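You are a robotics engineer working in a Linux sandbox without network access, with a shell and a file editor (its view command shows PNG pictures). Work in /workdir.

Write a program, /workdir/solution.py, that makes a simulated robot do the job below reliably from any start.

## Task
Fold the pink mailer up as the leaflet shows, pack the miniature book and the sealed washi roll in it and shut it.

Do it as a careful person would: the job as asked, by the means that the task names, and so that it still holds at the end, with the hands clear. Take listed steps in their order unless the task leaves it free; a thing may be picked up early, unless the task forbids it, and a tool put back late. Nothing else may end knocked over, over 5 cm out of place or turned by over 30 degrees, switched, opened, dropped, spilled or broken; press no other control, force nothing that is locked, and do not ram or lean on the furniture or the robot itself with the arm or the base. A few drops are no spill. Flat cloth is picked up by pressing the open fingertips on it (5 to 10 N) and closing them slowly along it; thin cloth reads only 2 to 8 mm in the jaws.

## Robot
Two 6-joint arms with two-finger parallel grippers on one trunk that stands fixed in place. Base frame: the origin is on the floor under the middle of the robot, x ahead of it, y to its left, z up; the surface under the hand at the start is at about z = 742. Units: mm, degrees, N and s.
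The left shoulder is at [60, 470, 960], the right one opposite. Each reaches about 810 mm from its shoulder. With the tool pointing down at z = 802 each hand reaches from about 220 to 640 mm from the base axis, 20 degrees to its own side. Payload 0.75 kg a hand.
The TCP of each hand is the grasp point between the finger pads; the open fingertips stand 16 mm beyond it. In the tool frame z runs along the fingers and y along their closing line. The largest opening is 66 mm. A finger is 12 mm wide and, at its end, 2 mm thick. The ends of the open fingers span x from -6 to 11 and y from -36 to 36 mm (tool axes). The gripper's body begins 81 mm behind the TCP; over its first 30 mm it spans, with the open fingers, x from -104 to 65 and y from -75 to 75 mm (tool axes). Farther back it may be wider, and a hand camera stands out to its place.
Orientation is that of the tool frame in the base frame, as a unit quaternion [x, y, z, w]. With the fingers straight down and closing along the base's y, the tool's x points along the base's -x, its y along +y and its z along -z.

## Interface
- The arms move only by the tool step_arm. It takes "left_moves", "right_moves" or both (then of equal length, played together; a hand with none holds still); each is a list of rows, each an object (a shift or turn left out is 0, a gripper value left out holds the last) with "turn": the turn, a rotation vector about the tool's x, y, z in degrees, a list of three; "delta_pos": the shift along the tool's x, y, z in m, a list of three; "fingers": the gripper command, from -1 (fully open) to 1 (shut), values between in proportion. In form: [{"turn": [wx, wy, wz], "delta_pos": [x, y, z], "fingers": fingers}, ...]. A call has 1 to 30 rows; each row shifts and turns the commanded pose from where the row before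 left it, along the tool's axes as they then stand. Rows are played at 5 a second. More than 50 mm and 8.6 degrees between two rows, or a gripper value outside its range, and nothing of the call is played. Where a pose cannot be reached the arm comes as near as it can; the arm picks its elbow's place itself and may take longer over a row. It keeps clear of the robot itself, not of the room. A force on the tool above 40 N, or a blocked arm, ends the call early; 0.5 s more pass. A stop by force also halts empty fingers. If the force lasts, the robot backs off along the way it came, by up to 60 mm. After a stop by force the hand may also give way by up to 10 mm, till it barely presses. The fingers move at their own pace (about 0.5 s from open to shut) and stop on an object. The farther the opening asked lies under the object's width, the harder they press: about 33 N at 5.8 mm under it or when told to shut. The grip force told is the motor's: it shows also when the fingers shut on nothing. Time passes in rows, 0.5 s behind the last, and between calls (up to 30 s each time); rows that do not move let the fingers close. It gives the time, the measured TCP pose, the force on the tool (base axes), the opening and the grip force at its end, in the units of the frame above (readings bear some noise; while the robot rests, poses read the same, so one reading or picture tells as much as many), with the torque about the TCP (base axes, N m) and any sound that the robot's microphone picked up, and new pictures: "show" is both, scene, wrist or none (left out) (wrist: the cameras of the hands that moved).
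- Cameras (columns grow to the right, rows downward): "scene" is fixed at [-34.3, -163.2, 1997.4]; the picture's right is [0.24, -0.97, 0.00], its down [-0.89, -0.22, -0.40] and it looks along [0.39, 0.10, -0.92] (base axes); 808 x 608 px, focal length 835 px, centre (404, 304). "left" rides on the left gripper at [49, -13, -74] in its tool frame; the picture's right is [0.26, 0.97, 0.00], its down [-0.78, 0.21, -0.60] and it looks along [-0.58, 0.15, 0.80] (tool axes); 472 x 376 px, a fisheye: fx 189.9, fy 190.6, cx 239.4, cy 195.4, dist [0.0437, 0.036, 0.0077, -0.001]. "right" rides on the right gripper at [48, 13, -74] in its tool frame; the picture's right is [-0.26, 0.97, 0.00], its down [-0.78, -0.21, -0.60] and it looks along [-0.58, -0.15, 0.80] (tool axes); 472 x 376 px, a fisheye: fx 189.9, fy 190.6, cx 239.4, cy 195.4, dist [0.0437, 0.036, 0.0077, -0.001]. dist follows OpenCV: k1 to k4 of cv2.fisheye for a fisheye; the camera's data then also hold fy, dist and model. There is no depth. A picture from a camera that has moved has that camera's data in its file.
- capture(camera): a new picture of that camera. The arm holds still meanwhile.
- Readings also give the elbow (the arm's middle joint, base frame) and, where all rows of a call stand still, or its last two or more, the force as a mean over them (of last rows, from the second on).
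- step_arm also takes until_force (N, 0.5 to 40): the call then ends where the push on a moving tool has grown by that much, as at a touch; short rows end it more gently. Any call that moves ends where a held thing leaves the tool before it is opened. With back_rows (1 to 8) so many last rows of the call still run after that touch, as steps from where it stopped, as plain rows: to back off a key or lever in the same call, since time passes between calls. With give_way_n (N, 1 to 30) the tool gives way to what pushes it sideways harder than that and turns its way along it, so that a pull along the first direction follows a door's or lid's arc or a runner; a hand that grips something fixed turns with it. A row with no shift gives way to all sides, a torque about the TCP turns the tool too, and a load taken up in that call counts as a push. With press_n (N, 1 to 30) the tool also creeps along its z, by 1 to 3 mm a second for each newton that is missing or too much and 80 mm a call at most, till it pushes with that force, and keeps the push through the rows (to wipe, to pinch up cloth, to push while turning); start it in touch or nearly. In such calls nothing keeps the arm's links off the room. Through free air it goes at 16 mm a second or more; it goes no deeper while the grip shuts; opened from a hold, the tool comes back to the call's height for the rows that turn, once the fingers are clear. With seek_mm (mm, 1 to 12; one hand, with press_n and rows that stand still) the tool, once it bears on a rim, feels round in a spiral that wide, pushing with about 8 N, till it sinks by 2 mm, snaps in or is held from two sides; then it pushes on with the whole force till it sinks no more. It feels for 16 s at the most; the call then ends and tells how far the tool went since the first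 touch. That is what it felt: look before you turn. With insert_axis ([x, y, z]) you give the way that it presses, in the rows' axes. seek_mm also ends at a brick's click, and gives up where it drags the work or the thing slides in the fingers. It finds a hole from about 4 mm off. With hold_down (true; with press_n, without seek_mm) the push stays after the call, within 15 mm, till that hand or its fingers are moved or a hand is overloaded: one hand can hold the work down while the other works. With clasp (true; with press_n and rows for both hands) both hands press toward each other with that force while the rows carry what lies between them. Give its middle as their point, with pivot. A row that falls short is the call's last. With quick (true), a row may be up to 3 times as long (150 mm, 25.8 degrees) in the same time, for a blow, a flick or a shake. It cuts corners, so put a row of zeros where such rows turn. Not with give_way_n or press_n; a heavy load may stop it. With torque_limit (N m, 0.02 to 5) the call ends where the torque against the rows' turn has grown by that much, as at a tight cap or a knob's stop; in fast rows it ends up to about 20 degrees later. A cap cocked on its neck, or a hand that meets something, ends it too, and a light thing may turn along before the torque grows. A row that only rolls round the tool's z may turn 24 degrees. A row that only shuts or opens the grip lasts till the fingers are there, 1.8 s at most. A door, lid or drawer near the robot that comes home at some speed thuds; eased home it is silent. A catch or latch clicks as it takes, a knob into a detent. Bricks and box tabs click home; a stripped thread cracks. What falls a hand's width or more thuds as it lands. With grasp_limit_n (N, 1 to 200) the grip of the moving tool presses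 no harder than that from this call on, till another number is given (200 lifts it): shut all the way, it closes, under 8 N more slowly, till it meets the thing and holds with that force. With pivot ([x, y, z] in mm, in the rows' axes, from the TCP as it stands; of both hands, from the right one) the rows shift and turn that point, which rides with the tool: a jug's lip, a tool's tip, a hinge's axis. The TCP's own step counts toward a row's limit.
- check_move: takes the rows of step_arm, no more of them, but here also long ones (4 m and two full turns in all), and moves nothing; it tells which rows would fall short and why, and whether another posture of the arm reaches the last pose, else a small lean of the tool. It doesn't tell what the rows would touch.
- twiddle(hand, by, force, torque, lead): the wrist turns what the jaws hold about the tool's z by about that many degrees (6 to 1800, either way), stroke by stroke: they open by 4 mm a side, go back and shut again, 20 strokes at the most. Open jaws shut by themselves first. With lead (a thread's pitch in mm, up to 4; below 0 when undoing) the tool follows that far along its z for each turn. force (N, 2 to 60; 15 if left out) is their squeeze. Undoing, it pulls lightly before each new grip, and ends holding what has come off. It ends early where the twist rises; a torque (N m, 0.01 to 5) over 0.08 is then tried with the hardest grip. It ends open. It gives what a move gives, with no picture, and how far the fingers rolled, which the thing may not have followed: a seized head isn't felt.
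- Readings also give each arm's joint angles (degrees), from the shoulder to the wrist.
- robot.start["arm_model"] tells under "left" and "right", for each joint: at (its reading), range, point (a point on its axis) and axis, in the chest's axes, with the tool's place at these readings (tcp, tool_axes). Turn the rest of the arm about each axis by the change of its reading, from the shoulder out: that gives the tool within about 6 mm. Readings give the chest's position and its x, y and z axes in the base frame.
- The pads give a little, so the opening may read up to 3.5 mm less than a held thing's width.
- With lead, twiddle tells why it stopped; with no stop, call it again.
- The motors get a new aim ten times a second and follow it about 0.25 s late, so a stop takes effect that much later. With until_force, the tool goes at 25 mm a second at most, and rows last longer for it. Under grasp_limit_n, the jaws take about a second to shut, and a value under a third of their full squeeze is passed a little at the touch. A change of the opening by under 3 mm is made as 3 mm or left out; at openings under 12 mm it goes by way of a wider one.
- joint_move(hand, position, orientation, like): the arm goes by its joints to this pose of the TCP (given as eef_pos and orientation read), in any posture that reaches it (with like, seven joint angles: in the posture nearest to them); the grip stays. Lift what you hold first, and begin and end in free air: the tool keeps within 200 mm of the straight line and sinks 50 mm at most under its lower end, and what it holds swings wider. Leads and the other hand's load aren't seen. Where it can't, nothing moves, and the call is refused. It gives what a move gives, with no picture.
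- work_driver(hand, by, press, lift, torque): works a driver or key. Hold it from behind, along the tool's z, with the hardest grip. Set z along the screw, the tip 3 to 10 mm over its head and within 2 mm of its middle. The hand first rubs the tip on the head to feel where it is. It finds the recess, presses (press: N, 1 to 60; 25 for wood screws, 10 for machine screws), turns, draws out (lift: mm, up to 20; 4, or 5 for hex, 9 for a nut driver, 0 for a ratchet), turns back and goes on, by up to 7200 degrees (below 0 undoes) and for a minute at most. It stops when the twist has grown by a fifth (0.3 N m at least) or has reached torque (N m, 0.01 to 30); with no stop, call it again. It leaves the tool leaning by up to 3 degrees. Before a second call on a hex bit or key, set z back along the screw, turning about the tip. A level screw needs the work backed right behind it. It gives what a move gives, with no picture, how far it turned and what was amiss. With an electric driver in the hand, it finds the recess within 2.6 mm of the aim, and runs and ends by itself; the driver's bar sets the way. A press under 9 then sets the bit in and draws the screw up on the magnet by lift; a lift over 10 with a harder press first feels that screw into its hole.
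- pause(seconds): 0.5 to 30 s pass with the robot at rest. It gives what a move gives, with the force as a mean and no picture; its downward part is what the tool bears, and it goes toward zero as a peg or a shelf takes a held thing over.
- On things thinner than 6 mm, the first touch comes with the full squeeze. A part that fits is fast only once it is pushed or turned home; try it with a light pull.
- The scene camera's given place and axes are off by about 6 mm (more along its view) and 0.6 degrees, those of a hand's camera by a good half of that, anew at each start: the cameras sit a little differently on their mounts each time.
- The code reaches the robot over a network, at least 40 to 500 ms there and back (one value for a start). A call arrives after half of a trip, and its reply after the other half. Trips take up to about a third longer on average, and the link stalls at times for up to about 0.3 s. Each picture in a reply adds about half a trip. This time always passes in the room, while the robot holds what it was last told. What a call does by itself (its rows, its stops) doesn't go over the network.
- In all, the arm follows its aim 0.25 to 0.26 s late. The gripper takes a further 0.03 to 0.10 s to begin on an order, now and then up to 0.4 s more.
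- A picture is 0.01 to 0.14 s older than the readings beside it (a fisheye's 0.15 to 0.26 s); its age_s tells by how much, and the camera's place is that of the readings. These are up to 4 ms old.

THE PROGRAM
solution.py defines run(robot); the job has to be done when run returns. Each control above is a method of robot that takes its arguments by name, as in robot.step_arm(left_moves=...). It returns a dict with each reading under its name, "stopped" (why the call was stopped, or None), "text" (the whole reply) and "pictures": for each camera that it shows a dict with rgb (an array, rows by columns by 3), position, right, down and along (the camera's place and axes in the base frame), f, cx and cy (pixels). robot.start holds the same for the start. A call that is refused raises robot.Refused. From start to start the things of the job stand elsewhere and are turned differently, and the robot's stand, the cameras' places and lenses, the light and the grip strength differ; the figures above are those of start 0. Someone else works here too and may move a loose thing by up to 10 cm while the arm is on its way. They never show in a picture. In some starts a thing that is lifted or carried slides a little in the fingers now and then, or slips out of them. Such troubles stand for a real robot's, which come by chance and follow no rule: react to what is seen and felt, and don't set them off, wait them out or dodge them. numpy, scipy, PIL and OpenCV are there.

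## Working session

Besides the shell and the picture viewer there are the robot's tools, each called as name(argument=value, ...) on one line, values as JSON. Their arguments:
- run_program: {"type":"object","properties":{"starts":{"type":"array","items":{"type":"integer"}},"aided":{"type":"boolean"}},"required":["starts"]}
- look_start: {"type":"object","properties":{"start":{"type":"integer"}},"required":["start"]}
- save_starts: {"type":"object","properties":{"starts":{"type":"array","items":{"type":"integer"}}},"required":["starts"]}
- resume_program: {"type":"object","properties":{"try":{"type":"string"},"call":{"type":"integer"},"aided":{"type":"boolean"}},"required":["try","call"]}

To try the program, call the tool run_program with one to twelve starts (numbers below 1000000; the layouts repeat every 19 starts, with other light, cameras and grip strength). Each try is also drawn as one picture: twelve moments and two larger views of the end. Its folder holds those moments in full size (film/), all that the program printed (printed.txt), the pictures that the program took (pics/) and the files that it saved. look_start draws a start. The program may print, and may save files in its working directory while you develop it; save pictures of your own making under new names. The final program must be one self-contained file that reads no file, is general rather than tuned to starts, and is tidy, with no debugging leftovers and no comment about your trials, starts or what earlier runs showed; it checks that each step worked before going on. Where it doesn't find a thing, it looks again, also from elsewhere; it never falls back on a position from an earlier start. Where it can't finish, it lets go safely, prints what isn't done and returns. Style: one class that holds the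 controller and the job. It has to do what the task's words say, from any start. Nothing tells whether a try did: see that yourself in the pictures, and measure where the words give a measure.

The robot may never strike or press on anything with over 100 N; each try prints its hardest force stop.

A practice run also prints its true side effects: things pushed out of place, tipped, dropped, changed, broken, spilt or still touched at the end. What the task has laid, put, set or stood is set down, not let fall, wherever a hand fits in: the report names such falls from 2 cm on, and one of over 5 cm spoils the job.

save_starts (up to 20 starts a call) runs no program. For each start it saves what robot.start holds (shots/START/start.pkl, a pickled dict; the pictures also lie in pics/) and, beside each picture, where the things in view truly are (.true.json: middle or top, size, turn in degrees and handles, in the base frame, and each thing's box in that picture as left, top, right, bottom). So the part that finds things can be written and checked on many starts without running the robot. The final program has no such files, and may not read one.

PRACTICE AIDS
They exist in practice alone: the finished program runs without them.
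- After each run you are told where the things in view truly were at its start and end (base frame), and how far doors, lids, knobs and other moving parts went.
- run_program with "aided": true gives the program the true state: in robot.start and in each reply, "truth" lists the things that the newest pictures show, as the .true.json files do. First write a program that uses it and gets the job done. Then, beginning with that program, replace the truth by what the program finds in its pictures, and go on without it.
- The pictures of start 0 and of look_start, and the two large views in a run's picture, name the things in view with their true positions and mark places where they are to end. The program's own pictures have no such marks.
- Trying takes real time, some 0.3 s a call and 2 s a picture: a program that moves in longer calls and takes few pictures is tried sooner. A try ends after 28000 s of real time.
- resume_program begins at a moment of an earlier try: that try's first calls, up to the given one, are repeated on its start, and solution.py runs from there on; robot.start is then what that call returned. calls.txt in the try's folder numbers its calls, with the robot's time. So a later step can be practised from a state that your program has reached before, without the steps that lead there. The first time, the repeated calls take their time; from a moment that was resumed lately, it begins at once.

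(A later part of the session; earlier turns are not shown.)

run_program(starts=[0], aided=true)

```text
start 0: the program ran to its end; ended at 27 s after 33 calls; force stops 0; side effects: none; picture: runs/002_start0/film.png
truly, at the start (base frame, mm): pink mailer middle [341.0, 9.0, 743.0], turned -105.0 degrees; miniature book middle [458.0, -277.0, 751.0], turned -5.0 degrees; pink mailer inside top [345.0, 8.0, 745.0], turned -105.0 degrees; sealed washi roll middle [524.0, 143.0, 750.0], turned -107.0 degrees; pink mailer left front ear middle [289.0, 135.0, 743.0], turned to -0.0 degrees (shut 90.0, open 0.0); pink mailer left outer wall middle [371.0, 123.0, 743.0], turned to -0.0 degrees (shut 90.0, open 0.0); pink mailer left wall top middle [379.0, 155.0, 743.0], turned to 0.0 degrees (shut 90.0, open 0.0); pink mailer left inner wall middle [387.0, 186.0, 743.0], turned to 0.0 degrees (shut 90.0, open 0.0); pink mailer right inner wall middle [294.0, -168.0, 743.0], turned to 0.0 degrees (shut 90.0, open 0.0); pink mailer right wall top middle [303.0, -137.0, 743.0], turned to 0.0 degrees (shut 90.0, open 0.0); pink mailer right back ear middle [393.0, -117.0, 743.0], turned to 0.0 degrees (shut 90.0, open 0.0); folded blue t-shirt middle [369.0, 320.0, 773.0], turned -89.0 degrees; pink mailer front wall middle [260.0, 30.0, 743.0], turned to 0.0 degrees (shut 90.0, open 0.0); pink mailer right outer wall middle [311.0, -105.0, 743.0], turned to -0.0 degrees (shut 90.0, open 0.0); pink mailer left back ear middle [448.0, 93.0, 743.0], turned to 0.0 degrees (shut 90.0, open 0.0); pink mailer right lid wing middle [476.0, -128.0, 743.0], turned to 0.0 degrees (shut 90.0, open 0.0)
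truly, at the end (base frame, mm): pink mailer middle [341.0, 9.0, 743.0], turned -105.0 degrees; miniature book middle [458.0, -277.0, 751.0], turned -5.0 degrees; pink mailer inside top [345.0, 8.0, 745.0], turned -105.0 degrees; sealed washi roll middle [524.0, 143.0, 750.0], turned -107.0 degrees; pink mailer front wall middle [260.0, 30.0, 743.0], turned to 0.0 degrees (shut 90.0, open 0.0); pink mailer left outer wall middle [371.0, 123.0, 743.0], turned to -0.0 degrees (shut 90.0, open 0.0); pink mailer left front ear middle [289.0, 135.0, 743.0], turned to -0.0 degrees (shut 90.0, open 0.0); pink mailer back wall middle [422.0, -12.0, 743.0], turned to -0.0 degrees (shut 90.0, open 0.0); pink mailer left wall top middle [379.0, 155.0, 743.0], turned to 0.0 degrees (shut 90.0, open 0.0); pink mailer right front ear middle [234.0, -75.0, 743.0], turned to -0.0 degrees (shut 90.0, open 0.0); pink mailer right outer wall middle [311.0, -105.0, 743.0], turned to -0.0 degrees (shut 90.0, open 0.0); pink mailer left back ear middle [448.0, 93.0, 743.0], turned to 0.0 degrees (shut 90.0, open 0.0); pink mailer left inner wall middle [387.0, 186.0, 743.0], turned to 0.0 degrees (shut 90.0, open 0.0); pink mailer right back ear middle [393.0, -117.0, 743.0], turned to 0.0 degrees (shut 90.0, open 0.0); pink mailer right wall top middle [303.0, -137.0, 743.0], turned to 0.0 degrees (shut 90.0, open 0.0); pink mailer lid middle [501.0, -33.0, 743.0], turned to -0.0 degrees (shut 90.0, open 0.0)
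truly, parts that move: pink mailer left front ear turns from 90 (shut) to 0 (open) degrees: -0 at the start, -0 to -0 on the way, -0 at the end; pink mailer left outer wall turns from 90 (shut) to 0 (open) degrees: -0 at the start, -0 to -0 on the way, -0 at the end; pink mailer left wall top turns from 90 (shut) to 0 (open) degrees: 0 at the start, 0 to 0 on the way, 0 at the end; pink mailer left inner wall turns from 90 (shut) to 0 (open) degrees: 0 at the start, 0 to 0 on the way, 0 at the end; pink mailer right inner wall turns from 90 (shut) to 0 (open) degrees: 0 at the start, 0 to 0 on the way, 0 at the end; pink mailer right wall top turns from 90 (shut) to 0 (open) degrees: 0 at the start, 0 to 0 on the way, 0 at the end; pink mailer right back ear turns from 90 (shut) to 0 (open) degrees: 0 at the start, 0 to 0 on the way, 0 at the end; pink mailer front wall turns from 90 (shut) to 0 (open) degrees: 0 at the start, 0 to 0 on the way, 0 at the end
, 1.4, -1.9] 65.9 None
14.2 [316.9, 154.4, 918.0] [0.002, 1.0, 0.011, -0.008] [-0.6, 2.1, -1.1] 65.9 None
14.9 [316.8, 154.1, 918.2] [0.002, 1.0, 0.011, -0.008] [1.2, -0.6, -0.6] 65.9 None
15.7 [315.3, 152.9, 918.3] [0.002, 1.0, 0.01, -0.008] [2.7, -2.9, -1.7] 65.9 None
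16.5 [313.2, 152.3, 917.6] [0.002, 1.0, 0.011, -0.009] [4.8, -5.1, -1.0] 65.9 None
17.3 [311.4, 152.3, 917.5] [0.002, 1.0, 0.011, -0.009] [4.5, -4.8, -0.5] 65.9 None
18.1 [309.4, 152.8, 917.6] [0.002, 1.0, 0.011, -0.009] [4.1, -4.7, -1.0] 65.9 None
18.9 [307.5, 152.7, 917.8] [0.002, 1.0, 0.011, -0.009] [4.0, -4.8, -0.2] 65.9 None
19.6 [307.5, 152.6, 917.9] [0.002, 1.0, 0.011, -0.009] [2.5, -1.7, 0.0] 65.9 None
20.4 [308.4, 153.3, 917.8] [0.001, 1.0, 0.011, -0.009] [1.0, -0.8, -1.1] 65.9 None
21.2 [309.1, 153.6, 918.0] [0.002, 1.0, 0.01, -0.009] [-1.4, 2.3, -2.4] 65.9 None
22.0 [311.2, 152.9, 920.5] [0.002, 1.0, 0.009, -0.007] [-2.9, 2.4, -1.9] 65.9 None
22.8 [313.4, 153.2, 921.5] [0.002, 1.0, 0.008, -0.006] [-2.8, 2.9, -1.7] 65.9 None
23.6 [315.3, 153.2, 922.8] [0.002, 1.0, 0.006, -0.005] [-3.4, 3.4, -1.2] 65.9 None
25.0 [316.6, 34.4, 923.0] [0.003, 1.0, 0.007, -0.004] [-3.7, 6.4, -1.1] 65.9 None
clock: 25.0
left_eef_pos: [316.6, 34.4, 923.0]
left_orientation: [0.003, 1.0, 0.007, -0.004]
left_ft_force: [-3.7, 6.4, -1.1]
left_torque: [-0.04, -0.03, 0.0]
left_opening: 65.9
left_grip_force: 0.1
left_joint angles: [59.5, 33.2, 0.0, 67.5, 0.0, 80.3, 59.1]
left_elbow: [169.0, 286.1, 1179.0]
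right_eef_pos: [364.9, -201.5, 1026.3]
right_orientation: [-0.002, 1.0, -0.005, -0.006]
right_ft_force: [0.3, -0.1, -0.9]
right_torque: [0.02, -0.01, 0.02]
right_opening: 65.9
right_grip_force: 0.1
right_joint angles: [41.4, 9.9, 0.0, 83.7, 0.1, 87.3, 41.1]
right_elbow: [142.9, -397.0, 1245.2]
left joints allow a turn about the tool's z of: [230.0, -110.0]
chest position: [0.1, 0.0, 960.0]
chest axes: [[1.0, 0.0, 0.0], [0.0, 1.0, 0.0], [0.0, 0.0, 1.0]]
['pink mailer', 'miniature book', 'pink mailer inside', 'sealed washi roll', 'pink mailer front wall', 'pink mailer left outer wall', 'pink mailer left front ear', 'pink mailer back wall', 'pink mailer left wall top', 'pink mailer right front ear', 'pink mailer right outer wall', 'pink mailer left back ear', 'pink mailer left inner wall', 'pink mailer right back ear', 'pink mailer right wall top', 'pink mailer lid']
26.8 [317.4, 33.9, 923.3] [0.003, 1.0, 0.007, -0.003] [-3.4, 6.4, -1.1] 0.0 None
dict_keys(['stopped', 'text', 'taken', 'truth', 'pictures']) taken
```

```bash
cd /workdir; ls -R runs/002_start0 | head -40; head -c 2500 runs/002_start0/printed.txt; head -5 runs/002_start0/calls.txt; python3 -c "
import cv2,numpy as np,glob
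fs=sorted(glob.glob('runs/002_start0/pics/*left.png'));print(fs)
cv2.imwrite('tmp/a.png',np.hstack([cv2.resize(cv2.imread(f),None,fx=1.6,fy=1.6,interpolation=cv2.INTER_CUBIC) for f in fs[-2:]]))"
```

```text
runs/002_start0:
calls.txt
film
film.png
pics
printed.txt
solution.py

runs/002_start0/film:
00_0s.png
01_5s.png
02_5s.png
03_11s.png
04_11s.png
05_17s.png
06_17s.png
07_22s.png
08_22s.png
09_27s.png
10_27s.png
11_27s.png

runs/002_start0/pics:
000_left.json
000_left.png
000_right.json
000_right.png
000_scene.json
000_scene.png
035_left.json
035_left.png
036_left.json
036_left.png
036_scene.json
036_scene.png
037_right.json
037_right.png
/workdir/runs/002_start0 ['.link', 'solution.py', 'printed.txt', 'pics'] True
['Refused', 'start']
dict_keys(['stopped', 'text', 'clock', 'left_eef_pos', 'left_orientation', 'left_ft_force', 'left_torque', 'left_opening', 'left_grip_force', 'left_joint angles', 'left_elbow', 'right_eef_pos', 'right_orientation', 'right_ft_force', 'right_torque', 'right_opening', 'right_grip_force', 'right_joint angles', 'right_elbow', 'chest position', 'chest axes', 'truth', 'pictures', 'arm_model'])
['pink mailer', 'miniature book', 'pink mailer inside', 'sealed washi roll', 'pink mailer left front ear', 'pink mailer left outer wall', 'pink mailer left wall top', 'pink mailer left inner wall', 'pink mailer right inner wall', 'pink mailer right wall top', 'pink mailer right back ear', 'folded blue t-shirt', 'pink mailer front wall', 'pink mailer right outer wall', 'pink mailer left back ear', 'pink mailer right lid wing']
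0.0 [319.2, 151.4, 1012.4] [0.002, 1.0, 0.006, -0.005] [-0.4, -0.1, 0.3] 65.9 None
0.8 [319.2, 151.4, 1012.4] [0.002, 1.0, 0.006, -0.005] [-0.1, -1.6, -0.3] 65.9 None
1.6 [319.2, 151.4, 1012.4] [0.002, 1.0, 0.006, -0.005] [-0.8, 1.0, -0.2] 65.9 None
2.4 [319.2, 151.4, 1012.4] [0.002, 1.0, 0.006, -0.005] [0.5, 0.4, 0.5] 65.9 None
3.1 [318.9, 151.6, 989.2] [0.002, 1.0, 0.002, -0.002] [0.6, -0.3, 2.6] 65.9 None
3.9 [319.1, 151.6, 958.8] [0.002, 1.0, 0.002, -0.002] [0.6, 0.1, 1.6] 65.9 None
4.7 [318.7, 152.0, 929.5] [0.002, 1.0, 0.002, -0.002] [0.5, -0.3, 2.2] 65.9 None
5.5 [318.9, 151.5, 926.3] [0.002, 1.0, 0.002, -0.002] [0.8, 0.9, 2.5] 65.9 None
6.3 [319.5, 151.3, 924.0] [0.002, 1.0, 0.002, -0.002] [0.6, -1.0, 2.3] 65.9 None
7.0 [319.8, 150.8, 921.8] [0.002, 1.0, 0.002, -0.001] [0.9, -1.4, 1.8] 65.9 None
7.8 [319.6, 151.2, 920.2] [0.002, 1.0, 0.002, -0.001] [1.0, -0.5, 1.6] 65.9 None
8.6 [319.6, 150.9, 918.1] [0.002, 1.0, 0.002, -0.001] [0.1, 0.5, 2.1] 65.9 None
9.4 [319.1, 151.5, 916.2] [0.002, 1.0, 0.002, -0.002] [0.8, -0.9, 2.0] 65.9 None
10.2 [319.0, 151.6, 915.9] [0.002, 1.0, 0.002, -0.002] [0.6, 1.0, 0.4] 65.9 None
11.0 [318.2, 152.5, 915.9] [0.002, 1.0, 0.004, -0.004] [-1.6, 1.5, 0.1] 65.9 None
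11.8 [317.9, 152.9, 916.0] [0.002, 1.0, 0.005, -0.004] [-0.2, 0.6, -0.6] 65.9 None
12.5 [317.2, 153.9, 916.1] [0.002, 1.0, 0.008, -0.006] [-1.2, 1.1, -1.3] 65.9 None
13.3 [316.7, 154.6, 916.2] [0.002, 1.0, 0.01, -0.008] [-1.6, 1.4, -1.9] 65.9 None
14.2 [316.9, 154.4, 918.0] [0.002, 1.0, 0.011, -0.008] [-0.6, 2.1, -1.1] 65.9 None
14.9 [316.8, 154.1, 918.2] [0.1 0.8 s step_arm
2 1.6 s step_arm
3 2.4 s step_arm
4 3.1 s step_arm
5 3.9 s step_arm
['runs/002_start0/pics/000_left.png', 'runs/002_start0/pics/035_left.png', 'runs/002_start0/pics/036_left.png']
```

View /workdir/runs/002_start0/film.png

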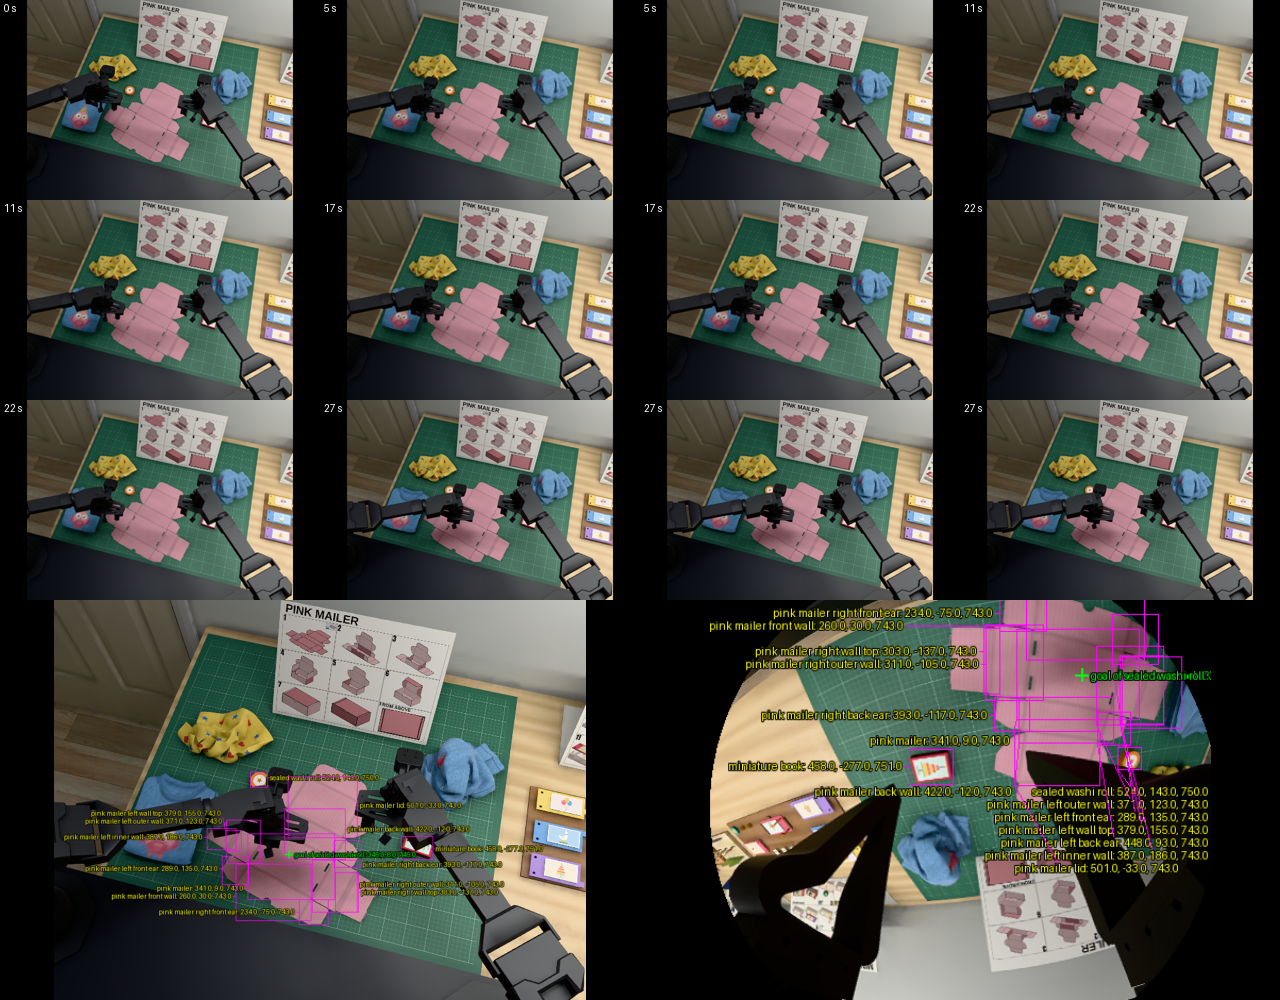

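```bash
cd /workdir; mkdir -p dev; cat > dev/kin.py <<'E'
import numpy as np
from scipy.spatial.transform import Rotation as Rot
def rotv(v): return Rot.from_rotvec(np.asarray(v,float)).as_matrix()
def logr(R): return Rot.from_matrix(R).as_rotvec()
def unit(v):
    v=np.asarray(v,float); return v/np.linalg.norm(v)
def T(R=np.eye(3),p=(0,0,0)):
    M=np.eye(4);M[:3,:3]=R;M[:3,3]=p;return M
def inv(M): return T(M[:3,:3].T,-M[:3,:3].T@M[:3,3])
J6=[0,1,3,4,5,6]
def rod(a,t):
    K=np.array([[0,-a[2],a[1]],[a[2],0,-a[0]],[-a[1],a[0],0]])
    return np.eye(3)+np.sin(t)*K+(1-np.cos(t))*K@K
class Kin:
    def __init__(s,m,chest=(0,0,960)):
        s.q0=np.radians(np.array(m['at'])[J6]);s.lim=np.radians(np.array(m['range'])[J6])
        s.pt=np.array(m['point'])[J6]+chest;s.ax=np.array([unit(a) for a in np.array(m['axis'])[J6]])
        s.M=T(Rot.from_matrix(np.array(m['tool_axes']).T).as_matrix(),np.array(m['tcp'])+chest)
    def fk(s,q,jac=False):
        R=np.eye(3);p=np.zeros(3);A=[];P=[]
        for a,c,d in zip(s.ax,s.pt,q-s.q0):
            A.append(R@a);P.append(R@c+p)
            r=rod(a,d);p=p+R@(c-r@c);R=R@r
        X=T(R,p)@s.M
        if not jac: return X
        A=np.array(A);P=np.array(P)
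        return X,np.vstack([np.cross(A,X[:3,3]-P).T,A.T]),P
    def ik(s,X,q):
        q=np.array(q,float)
        for _ in range(40):
            Y,J,_=s.fk(q,True)
            e=np.r_[X[:3,3]-Y[:3,3],200*logr(X[:3,:3]@Y[:3,:3].T)]
            if np.abs(e).max()<.01: break
            J=J*np.array([1,1,1,200,200,200])[:,None]
            d=np.linalg.solve(J.T@J+25*np.eye(6),J.T@e)
            q=np.clip(q+d/max(1,np.abs(d).max()/.4),s.lim[:,0],s.lim[:,1])
        return q,np.abs(e).max()
def tool(z,x):
    z=unit(z);x=np.asarray(x,float);x=unit(x-z*(x@z));return np.array([x,np.cross(z,x),z]).T
E
cat > solution.py <<'E'
import sys; sys.path.insert(0,'/workdir/dev')
from kin import *
import pickle
def run(robot):
    s=robot.start; log=[]
    K={h:Kin(s['arm_model'][h]) for h in ('left','right')}
    cmd={h:K[h].M.copy() for h in K}
    def go(show='wrist',grip=None,**tg):
        n=1
        for h,X in tg.items():
            D=inv(cmd[h])@X
            n=max(n,int(np.ceil(np.linalg.norm(D[:3,3])/30)),int(np.ceil(np.degrees(np.linalg.norm(logr(D[:3,:3])))/7)))
        a={}
        for h,X in tg.items():
            X0=cmd[h];w=logr(X0[:3,:3].T@X[:3,:3]);rows=[]
            for i in range(1,n+1):
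                Y=T(X0[:3,:3]@rotv(w*i/n),X0[:3,3]+(X[:3,3]-X0[:3,3])*i/n)
                D=inv(cmd[h])@Y;cmd[h]=Y
                rows.append({'delta_pos':(D[:3,3]/1000).tolist(),'turn':np.degrees(logr(D[:3,:3])).tolist()})
                if grip is not None: rows[-1]['fingers']=grip
            a[h+'_moves']=rows+[{'delta_pos':[0,0,0]}]*2
        r=robot.step_arm(show=show,**a)
        log.append((r,{h:cmd[h].copy() for h in cmd}))
        if r['stopped']: print(len(log),r['stopped'])
    rng=np.random.default_rng(0)
    D=[0,0,-1];B=[-1,0,0]
    go(left=T(tool(D,B),[350,330,950]),right=T(tool(D,B),[350,-330,950]),show='both')
    for k in range(16):
        tg={}
        for h,sg in (('left',1),('right',-1)):
            p=[rng.uniform(270,480),sg*rng.uniform(130,220),rng.uniform(800,860)]
            yaw=np.radians(rng.uniform(-60,60))
            tg[h]=T(tool([rng.uniform(-.3,.6),-sg*rng.uniform(0,.7),-1],[-np.cos(yaw),np.sin(yaw),0]),p)
        go(grip=[-1,1,0,1][k%4],**tg)
    go(left=T(tool([0,-1,-1],[0,-1,1]),[350,90,900]),right=T(tool(D,B),[350,-40,850]),grip=-1,show='both')
    go(left=T(tool([0,-1,-1],[0,-1,1]),[350,90,900]),right=T(tool(D,[0,-1,0]),[350,-40,850]),grip=-1,show='both')
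    go(left=T(tool([0,-1,-1],[0,-1,1]),[350,90,900]),right=T(tool(D,[0,-1,0]),[350,-40,850]),grip=1,show='both')
    go(left=T(tool([0,-1,-1],[0,-1,1]),[350,90,900]),right=T(tool(D,B),[350,-40,850]),grip=1,show='both')
    pickle.dump((dict(s),[(dict(r),c) for r,c in log]),open('log.pkl','wb'))
E
```

```text
(no output)
```

run_program(starts=[6])

```text
start 6: the program ran to its end; ended at 80 s after 21 calls; force stops 0; side effects: none; picture: runs/003_start6/film.png
truly, at the start (base frame, mm): pink mailer middle [357.0, 0.0, 743.0], turned -81.0 degrees; miniature book middle [522.0, -271.0, 751.0], turned -89.0 degrees; pink mailer inside top [361.0, 1.0, 745.0], turned -81.0 degrees; sealed washi roll middle [586.0, 165.0, 750.0], turned -85.0 degrees; pink mailer right front ear middle [292.0, -120.0, 743.0], turned to -0.0 degrees (shut 90.0, open 0.0); pink mailer right outer wall middle [375.0, -116.0, 743.0], turned to -0.0 degrees (shut 90.0, open 0.0); pink mailer right wall top middle [380.0, -149.0, 743.0], turned to 0.0 degrees (shut 90.0, open 0.0); pink mailer right inner wall middle [385.0, -181.0, 743.0], turned to 0.0 degrees (shut 90.0, open 0.0); pink mailer front wall middle [274.0, -13.0, 743.0], turned to 0.0 degrees (shut 90.0, open 0.0); pink mailer right back ear middle [455.0, -94.0, 743.0], turned to 0.0 degrees (shut 90.0, open 0.0); pink mailer back wall middle [439.0, 13.0, 743.0], turned to -0.0 degrees (shut 90.0, open 0.0); pink mailer right lid wing middle [536.0, -71.0, 743.0], turned to 0.0 degrees (shut 90.0, open 0.0); pink mailer left front ear middle [259.0, 95.0, 743.0], turned to -0.0 degrees (shut 90.0, open 0.0); pink mailer left outer wall middle [338.0, 117.0, 743.0], turned to -0.0 degrees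 (shut 90.0, open 0.0); pink mailer lid middle [520.0, 26.0, 743.0], turned to -0.0 degrees (shut 90.0, open 0.0); pink mailer left back ear middle [421.0, 120.0, 743.0], turned to 0.0 degrees (shut 90.0, open 0.0)
truly, at the end (base frame, mm): pink mailer middle [357.0, 0.0, 743.0], turned -81.0 degrees; miniature book middle [522.0, -271.0, 751.0], turned -89.0 degrees; pink mailer inside top [361.0, 1.0, 745.0], turned -81.0 degrees; sealed washi roll middle [586.0, 165.0, 750.0], turned -85.0 degrees; pink mailer front wall middle [274.0, -13.0, 743.0], turned to 0.0 degrees (shut 90.0, open 0.0); pink mailer right outer wall middle [375.0, -116.0, 743.0], turned to -0.0 degrees (shut 90.0, open 0.0); pink mailer left outer wall middle [338.0, 117.0, 743.0], turned to -0.0 degrees (shut 90.0, open 0.0); pink mailer right front ear middle [292.0, -120.0, 743.0], turned to -0.0 degrees (shut 90.0, open 0.0); pink mailer back wall middle [439.0, 13.0, 743.0], turned to -0.0 degrees (shut 90.0, open 0.0); pink mailer left wall top middle [333.0, 149.0, 743.0], turned to 0.0 degrees (shut 90.0, open 0.0); pink mailer right wall top middle [380.0, -149.0, 743.0], turned to 0.0 degrees (shut 90.0, open 0.0); pink mailer left back ear middle [421.0, 120.0, 743.0], turned to 0.0 degrees (shut 90.0, open 0.0); pink mailer right back ear middle [455.0, -94.0, 743.0], turned to 0.0 degrees (shut 90.0, open 0.0); pink mailer left inner wall middle [328.0, 181.0, 743.0], turned to 0.0 degrees (shut 90.0, open 0.0); pink mailer left front ear middle [259.0, 95.0, 743.0], turned to -0.0 degrees (shut 90.0, open 0.0); pink mailer right inner wall middle [385.0, -181.0, 743.0], turned to 0.0 degrees (shut 90.0, open 0.0)
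truly, parts that move: pink mailer right front ear turns from 90 (shut) to 0 (open) degrees: -0 at the start, -0 to -0 on the way, -0 at the end; pink mailer right outer wall turns from 90 (shut) to 0 (open) degrees: -0 at the start, -0 to -0 on the way, -0 at the end; pink mailer right wall top turns from 90 (shut) to 0 (open) degrees: 0 at the start, 0 to 0 on the way, 0 at the end; pink mailer right inner wall turns from 90 (shut) to 0 (open) degrees: 0 at the start, 0 to 0 on the way, 0 at the end; pink mailer front wall turns from 90 (shut) to 0 (open) degrees: 0 at the start, 0 to 0 on the way, 0 at the end; pink mailer right back ear turns from 90 (shut) to 0 (open) degrees: 0 at the start, 0 to 0 on the way, 0 at the end; pink mailer back wall turns from 90 (shut) to 0 (open) degrees: -0 at the start, -0 to -0 on the way, -0 at the end; pink mailer right lid wing turns from 90 (shut) to 0 (open) degrees: 0 at the start, 0 to 0 on the way, 0 at the end
```

```bash
cd /workdir; cat runs/003_start6/printed.txt; cat > tmp/an1.py <<'E'
import sys;sys.path.insert(0,'dev')
from kin import *
import pickle,cv2
np.set_printoptions(precision=1,suppress=True,linewidth=200)
s,log=pickle.load(open('runs/003_start6/log.pkl','rb'))
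for h in ('left','right'):
    K=Kin(s['arm_model'][h]);qp=K.q0
    for r,c in log[:12]:
        q=np.radians(np.array(r[h+'_joint angles'])[J6]);X=K.fk(q)
        Rm=Rot.from_quat(r[h+'_orientation']).as_matrix()
        qc,_=K.ik(c[h],q)
        print(h[0],X[:3,3]-r[h+'_eef_pos'],np.degrees(logr(X[:3,:3]@Rm.T)),'|',np.array(r[h+'_eef_pos'])-c[h][:3,3],np.round(np.degrees(q-qc),2).tolist(),np.sign(qc-qp).astype(int));qp=qc
ims=[cv2.resize(log[i][0]['pictures']['left']['rgb'][...,::-1],None,fx=1.7,fy=1.7,interpolation=cv2.INTER_CUBIC) for i in (-4,-3,-2,2)]
cv2.imwrite('tmp/a.png',np.vstack([np.hstack(ims[:2]),np.hstack(ims[2:])]))
E
python3 tmp/an1.py
```

```text
l [ 0.  -0.3 -0.2] [-0. -0. -0.] | [-3.4  3.7 -1.5] [0.13, -0.28, 0.68, -0.72, 0.25, 0.38] [ 1 -1  1  1 -1  1]
l [-0.3 -0.5 -0.1] [ 0.  -0.1 -0. ] | [ 1.8  7.4 -6.3] [-0.41, 0.55, 0.36, 1.82, -0.88, -2.93] [ 1  1  1  1 -1 -1]
l [0.3 0.6 0.1] [-0.1 -0.   0.1] | [ 0.5  7.1 -7.1] [-0.31, 0.4, 0.73, -3.25, -0.28, 2.55] [ 1  1 -1 -1  1  1]
l [-0.2 -0.1  0.5] [-0.   0.  -0.1] | [  0.1   3.1 -12.8] [0.28, 1.53, 0.05, -2.97, -0.76, 2.62] [-1 -1  1  1  1 -1]
l [-0.1  0.3 -0.1] [-0. -0.  0.] | [ -0.3   3.6 -11.7] [0.24, 1.58, 0.23, -2.36, -0.59, 1.61] [ 1 -1  1 -1  1  1]
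l [ 0.   0.4 -0.2] [-0.1  0.   0. ] | [ 2.2  6.3 -8.2] [-0.39, 1.38, 0.41, -1.81, 0.12, 1.14] [ 1 -1  1 -1  1  1]
l [-0.   0.1  0.3] [-0.1 -0.  -0.1] | [-0.4  6.  -6.5] [0.04, 0.25, 0.7, -1.92, -1.09, 1.55] [-1  1 -1  1  1 -1]
l [ 0.4  0.3 -0.2] [ 0.  -0.1  0.1] | [-1.4  2.5 -8.7] [0.21, 1.12, 0.2, 0.59, -1.14, -1.26] [-1 -1  1  1 -1 -1]
l [ 0.1  0.3 -0.5] [-0.   0.1  0.1] | [ 0.6  5.5 -4.8] [-0.29, 0.23, 0.49, -1.15, -0.74, 0.82] [ 1  1 -1 -1  1 -1]
l [-0.4 -0.  -0. ] [ 0.1  0.1 -0. ] | [  2.5   3.8 -10. ] [0.01, 1.73, -0.04, -2.06, -0.58, 1.99] [ 1 -1  1 -1 -1  1]
l [-0.  -0.  -0.4] [-0.  0.  0.] | [ 1.1  7.3 -5.4] [-0.03, 0.74, 0.71, -2.22, 0.24, 2.34] [ 1  1  1 -1  1  1]
l [-0.1  0.5 -0.5] [ 0.   0.1 -0. ] | [ 0.5  6.2 -6.1] [-0.11, 0.35, 0.77, -1.56, -0.54, 0.68] [-1  1 -1  1  1 -1]
r [ 0.2  0.  -0.2] [-0.  0. -0.] | [ 0.   3.  -2.4] [0.25, 0.92, -0.54, 0.38, 0.37, -0.0] [-1 -1  1  1 -1 -1]
r [0.1 0.2 0.3] [-0.  -0.1  0. ] | [-0.1 -1.8  2.6] [-0.32, -0.6, 0.22, 0.76, 0.06, -1.01] [ 1  1 -1 -1 -1  1]
r [-0.5  0.2  0.1] [0.  0.1 0. ] | [1.3 5.1 4.2] [0.44, -0.3, -0.36, 2.06, -0.24, -1.71] [-1 -1  1  1 -1 -1]
r [0.  0.5 0. ] [-0.  -0.  -0.1] | [-2.4  1.6  2.3] [0.3, -0.42, 0.24, 0.36, -0.01, -0.03] [-1  1 -1 -1  1  1]
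r [-0.   0.  -0.1] [ 0.   0.  -0.1] | [-1.5  2.3  3.4] [0.17, -0.43, 0.17, 0.66, 0.06, -0.41] [-1  1 -1  1  1 -1]
r [-0.1 -0.1 -0.4] [ 0.   0.1 -0. ] | [ 0.1 -0.6  2.6] [-0.16, -0.52, 0.43, 0.27, -0.27, -0.11] [ 1  1 -1 -1  1  1]
r [-0.1  0.  -0.1] [-0. -0.  0.] | [ 0.1  2.3 -1.9] [0.21, 0.66, -0.3, 1.08, 0.2, -1.05] [-1 -1  1  1 -1 -1]
r [ 0.3 -0.5  0.3] [ 0.  -0.1 -0.1] | [-2.7  1.4  2.7] [0.07, -0.53, 0.38, 0.58, 0.25, -0.52] [-1  1 -1 -1  1  1]
r [-0.2  0.5  0.4] [ 0.1 -0.1  0. ] | [0.4 4.1 1.4] [0.43, 0.06, -0.32, 0.61, 0.24, 0.04] [-1 -1  1  1 -1 -1]
r [0.4 0.1 0.2] [-0.  -0.2 -0. ] | [-3.8  1.7 -3.4] [0.24, 0.39, 0.18, 0.53, 0.2, -0.38] [-1 -1 -1 -1  1  1]
r [-0.  -0.6 -0.2] [-0.1  0.  -0. ] | [-1.2 -0.7 -6.9] [-0.01, 0.85, 0.06, -0.03, -0.08, 0.32] [ 1 -1 -1 -1 -1  1]
r [-0.   0.1  0.7] [ 0.  -0.1  0.1] | [-1.9  1.2  1.6] [0.07, -0.36, 0.19, 0.84, 0.25, -0.62] [-1  1 -1  1 -1 -1]
```

View /workdir/tmp/a.png

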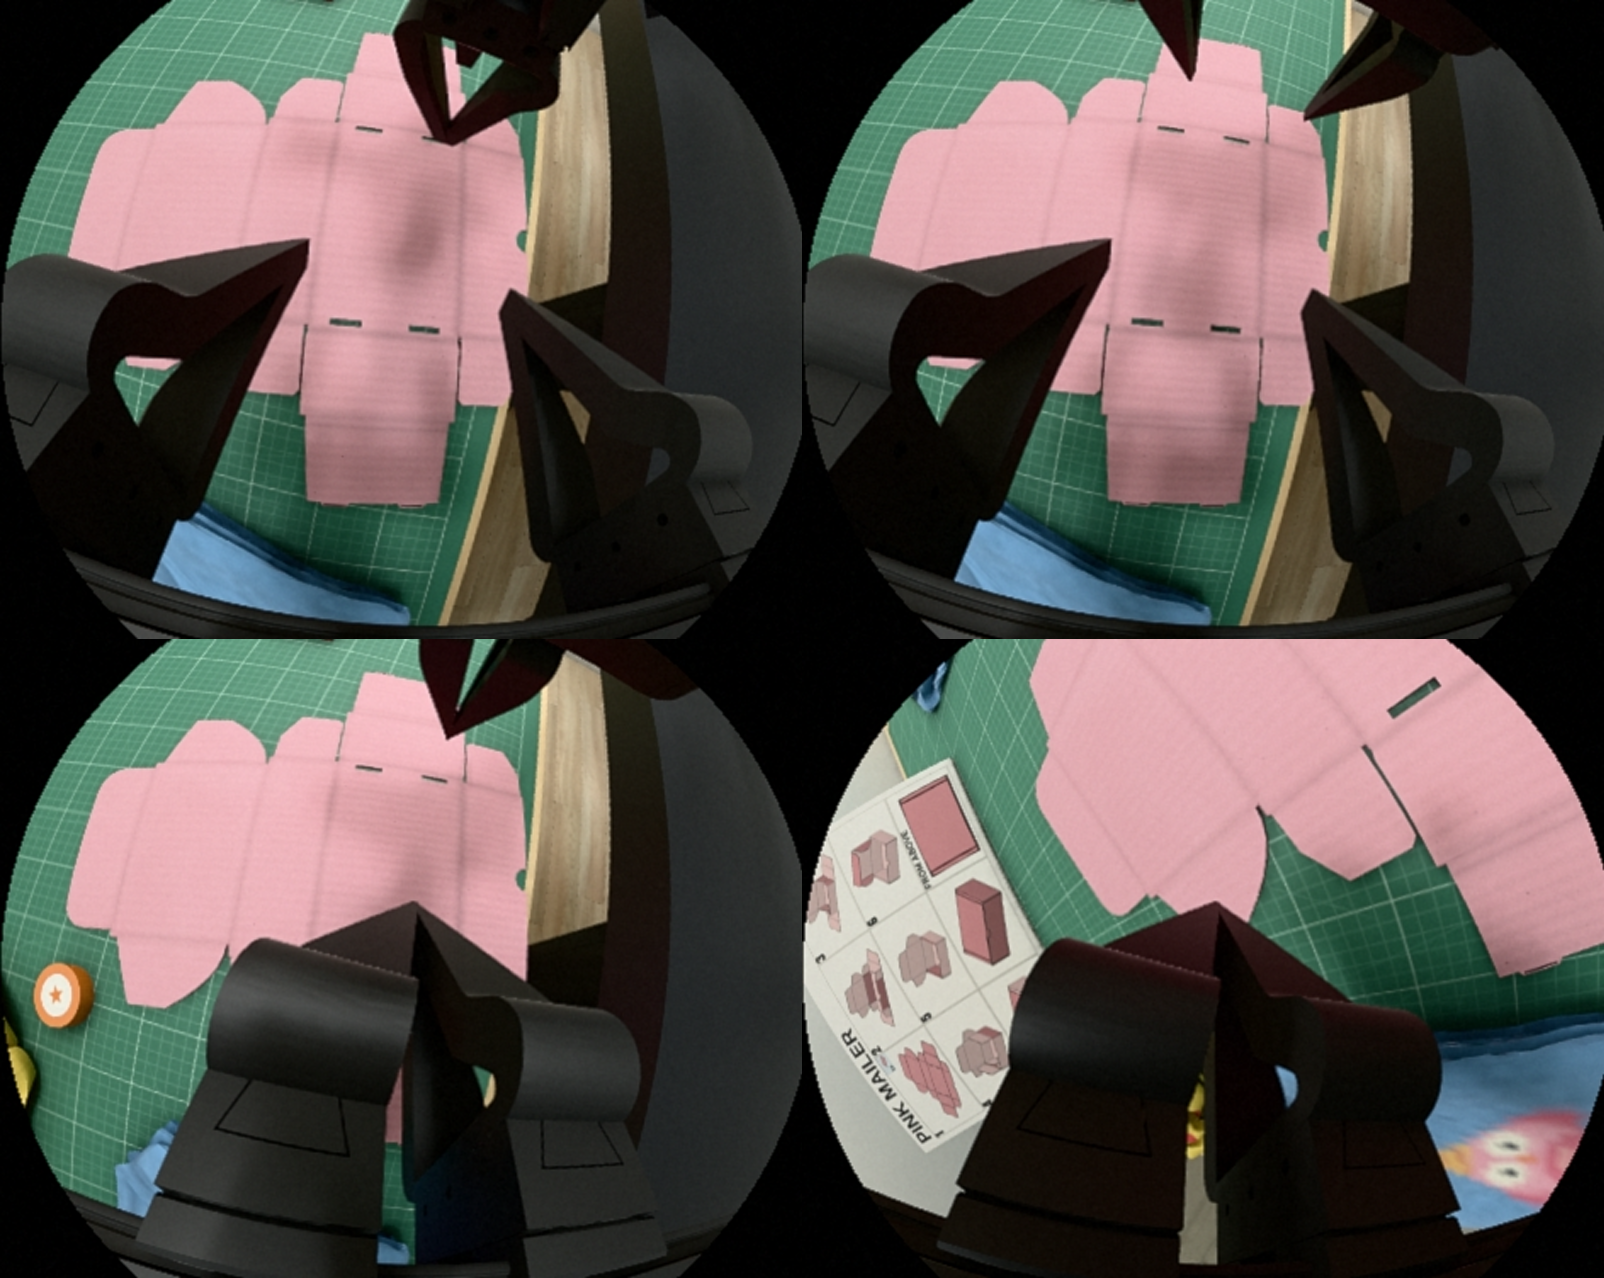

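```bash
cd /workdir; cat > dev/cam.py <<'E'
from kin import *
import cv2
class Cam:
    def __init__(s,p):
        s.rgb=p['rgb'];s.f=np.array([p['f'],p.get('fy',p['f'])]);s.c=np.array([p['cx'],p['cy']])-.5
        s.k=np.array(p['dist']) if p.get('model')=='fisheye' else None
        s.X=T(Rot.from_matrix(np.array([p['right'],p['down'],p['along']]).T).as_matrix(),p['position'])
    def pix(s,Q):
        if s.k is None: return Q[...,:2]/np.maximum(Q[...,2:],1)*s.f+s.c
        r=np.hypot(Q[...,0],Q[...,1])+1e-9;t=np.arctan2(r,Q[...,2]);t2=np.minimum(t*t,2.5);k=s.k
        d=t*(1+t2*(k[0]+t2*(k[1]+t2*(k[2]+t2*k[3]))))
        return Q[...,:2]*(d/r)[...,None]*s.f+s.c
    def proj(s,P,X=None):
        X=s.X if X is None else X
        return s.pix((np.asarray(P,float)-X[:3,3])@X[:3,:3])
    def ray(s,px):
        m=(np.asarray(px,float)-s.c)/s.f
        if s.k is None:
            v=np.concatenate([m,np.ones_like(m[...,:1])],-1);return v/np.linalg.norm(v,axis=-1,keepdims=True)
        d=np.linalg.norm(m,axis=-1)+1e-9;ts=np.linspace(0,1.55,400);t2=ts*ts;k=s.k
        t=np.interp(d,ts*(1+t2*(k[0]+t2*(k[1]+t2*(k[2]+t2*k[3])))),ts)
        return np.concatenate([m*(np.sin(t)/d)[...,None],np.cos(t)[...,None]],-1)
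    def rect(s,x0,x1,y0,y1,S=2,z=742,X=None,img=None):
        xs=np.arange(x1,x0,-1/S);ys=np.arange(y1,y0,-1/S)
        P=np.stack(np.broadcast_arrays(xs[:,None],ys[None],z),-1)
        m=s.proj(P,X).astype('f4')
        return cv2.remap(s.rgb if img is None else img,m[...,0],m[...,1],cv2.INTER_CUBIC)
E
cat > tmp/an2.py <<'E'
import sys;sys.path.insert(0,'dev')
from cam import *
import pickle
s,log=pickle.load(open('runs/003_start6/log.pkl','rb'))
ims=[Cam(log[i][0]['pictures'][h]).rect(200,700,-350,350,1.2)[...,::-1] for i,h in ((0,'scene'),(0,'right'),(3,'left'),(5,'right'))]
cv2.imwrite('tmp/a.png',np.vstack([np.hstack(ims[:2]),np.hstack(ims[2:])]))
E
python3 tmp/an2.py
```

```text
(no output)
```

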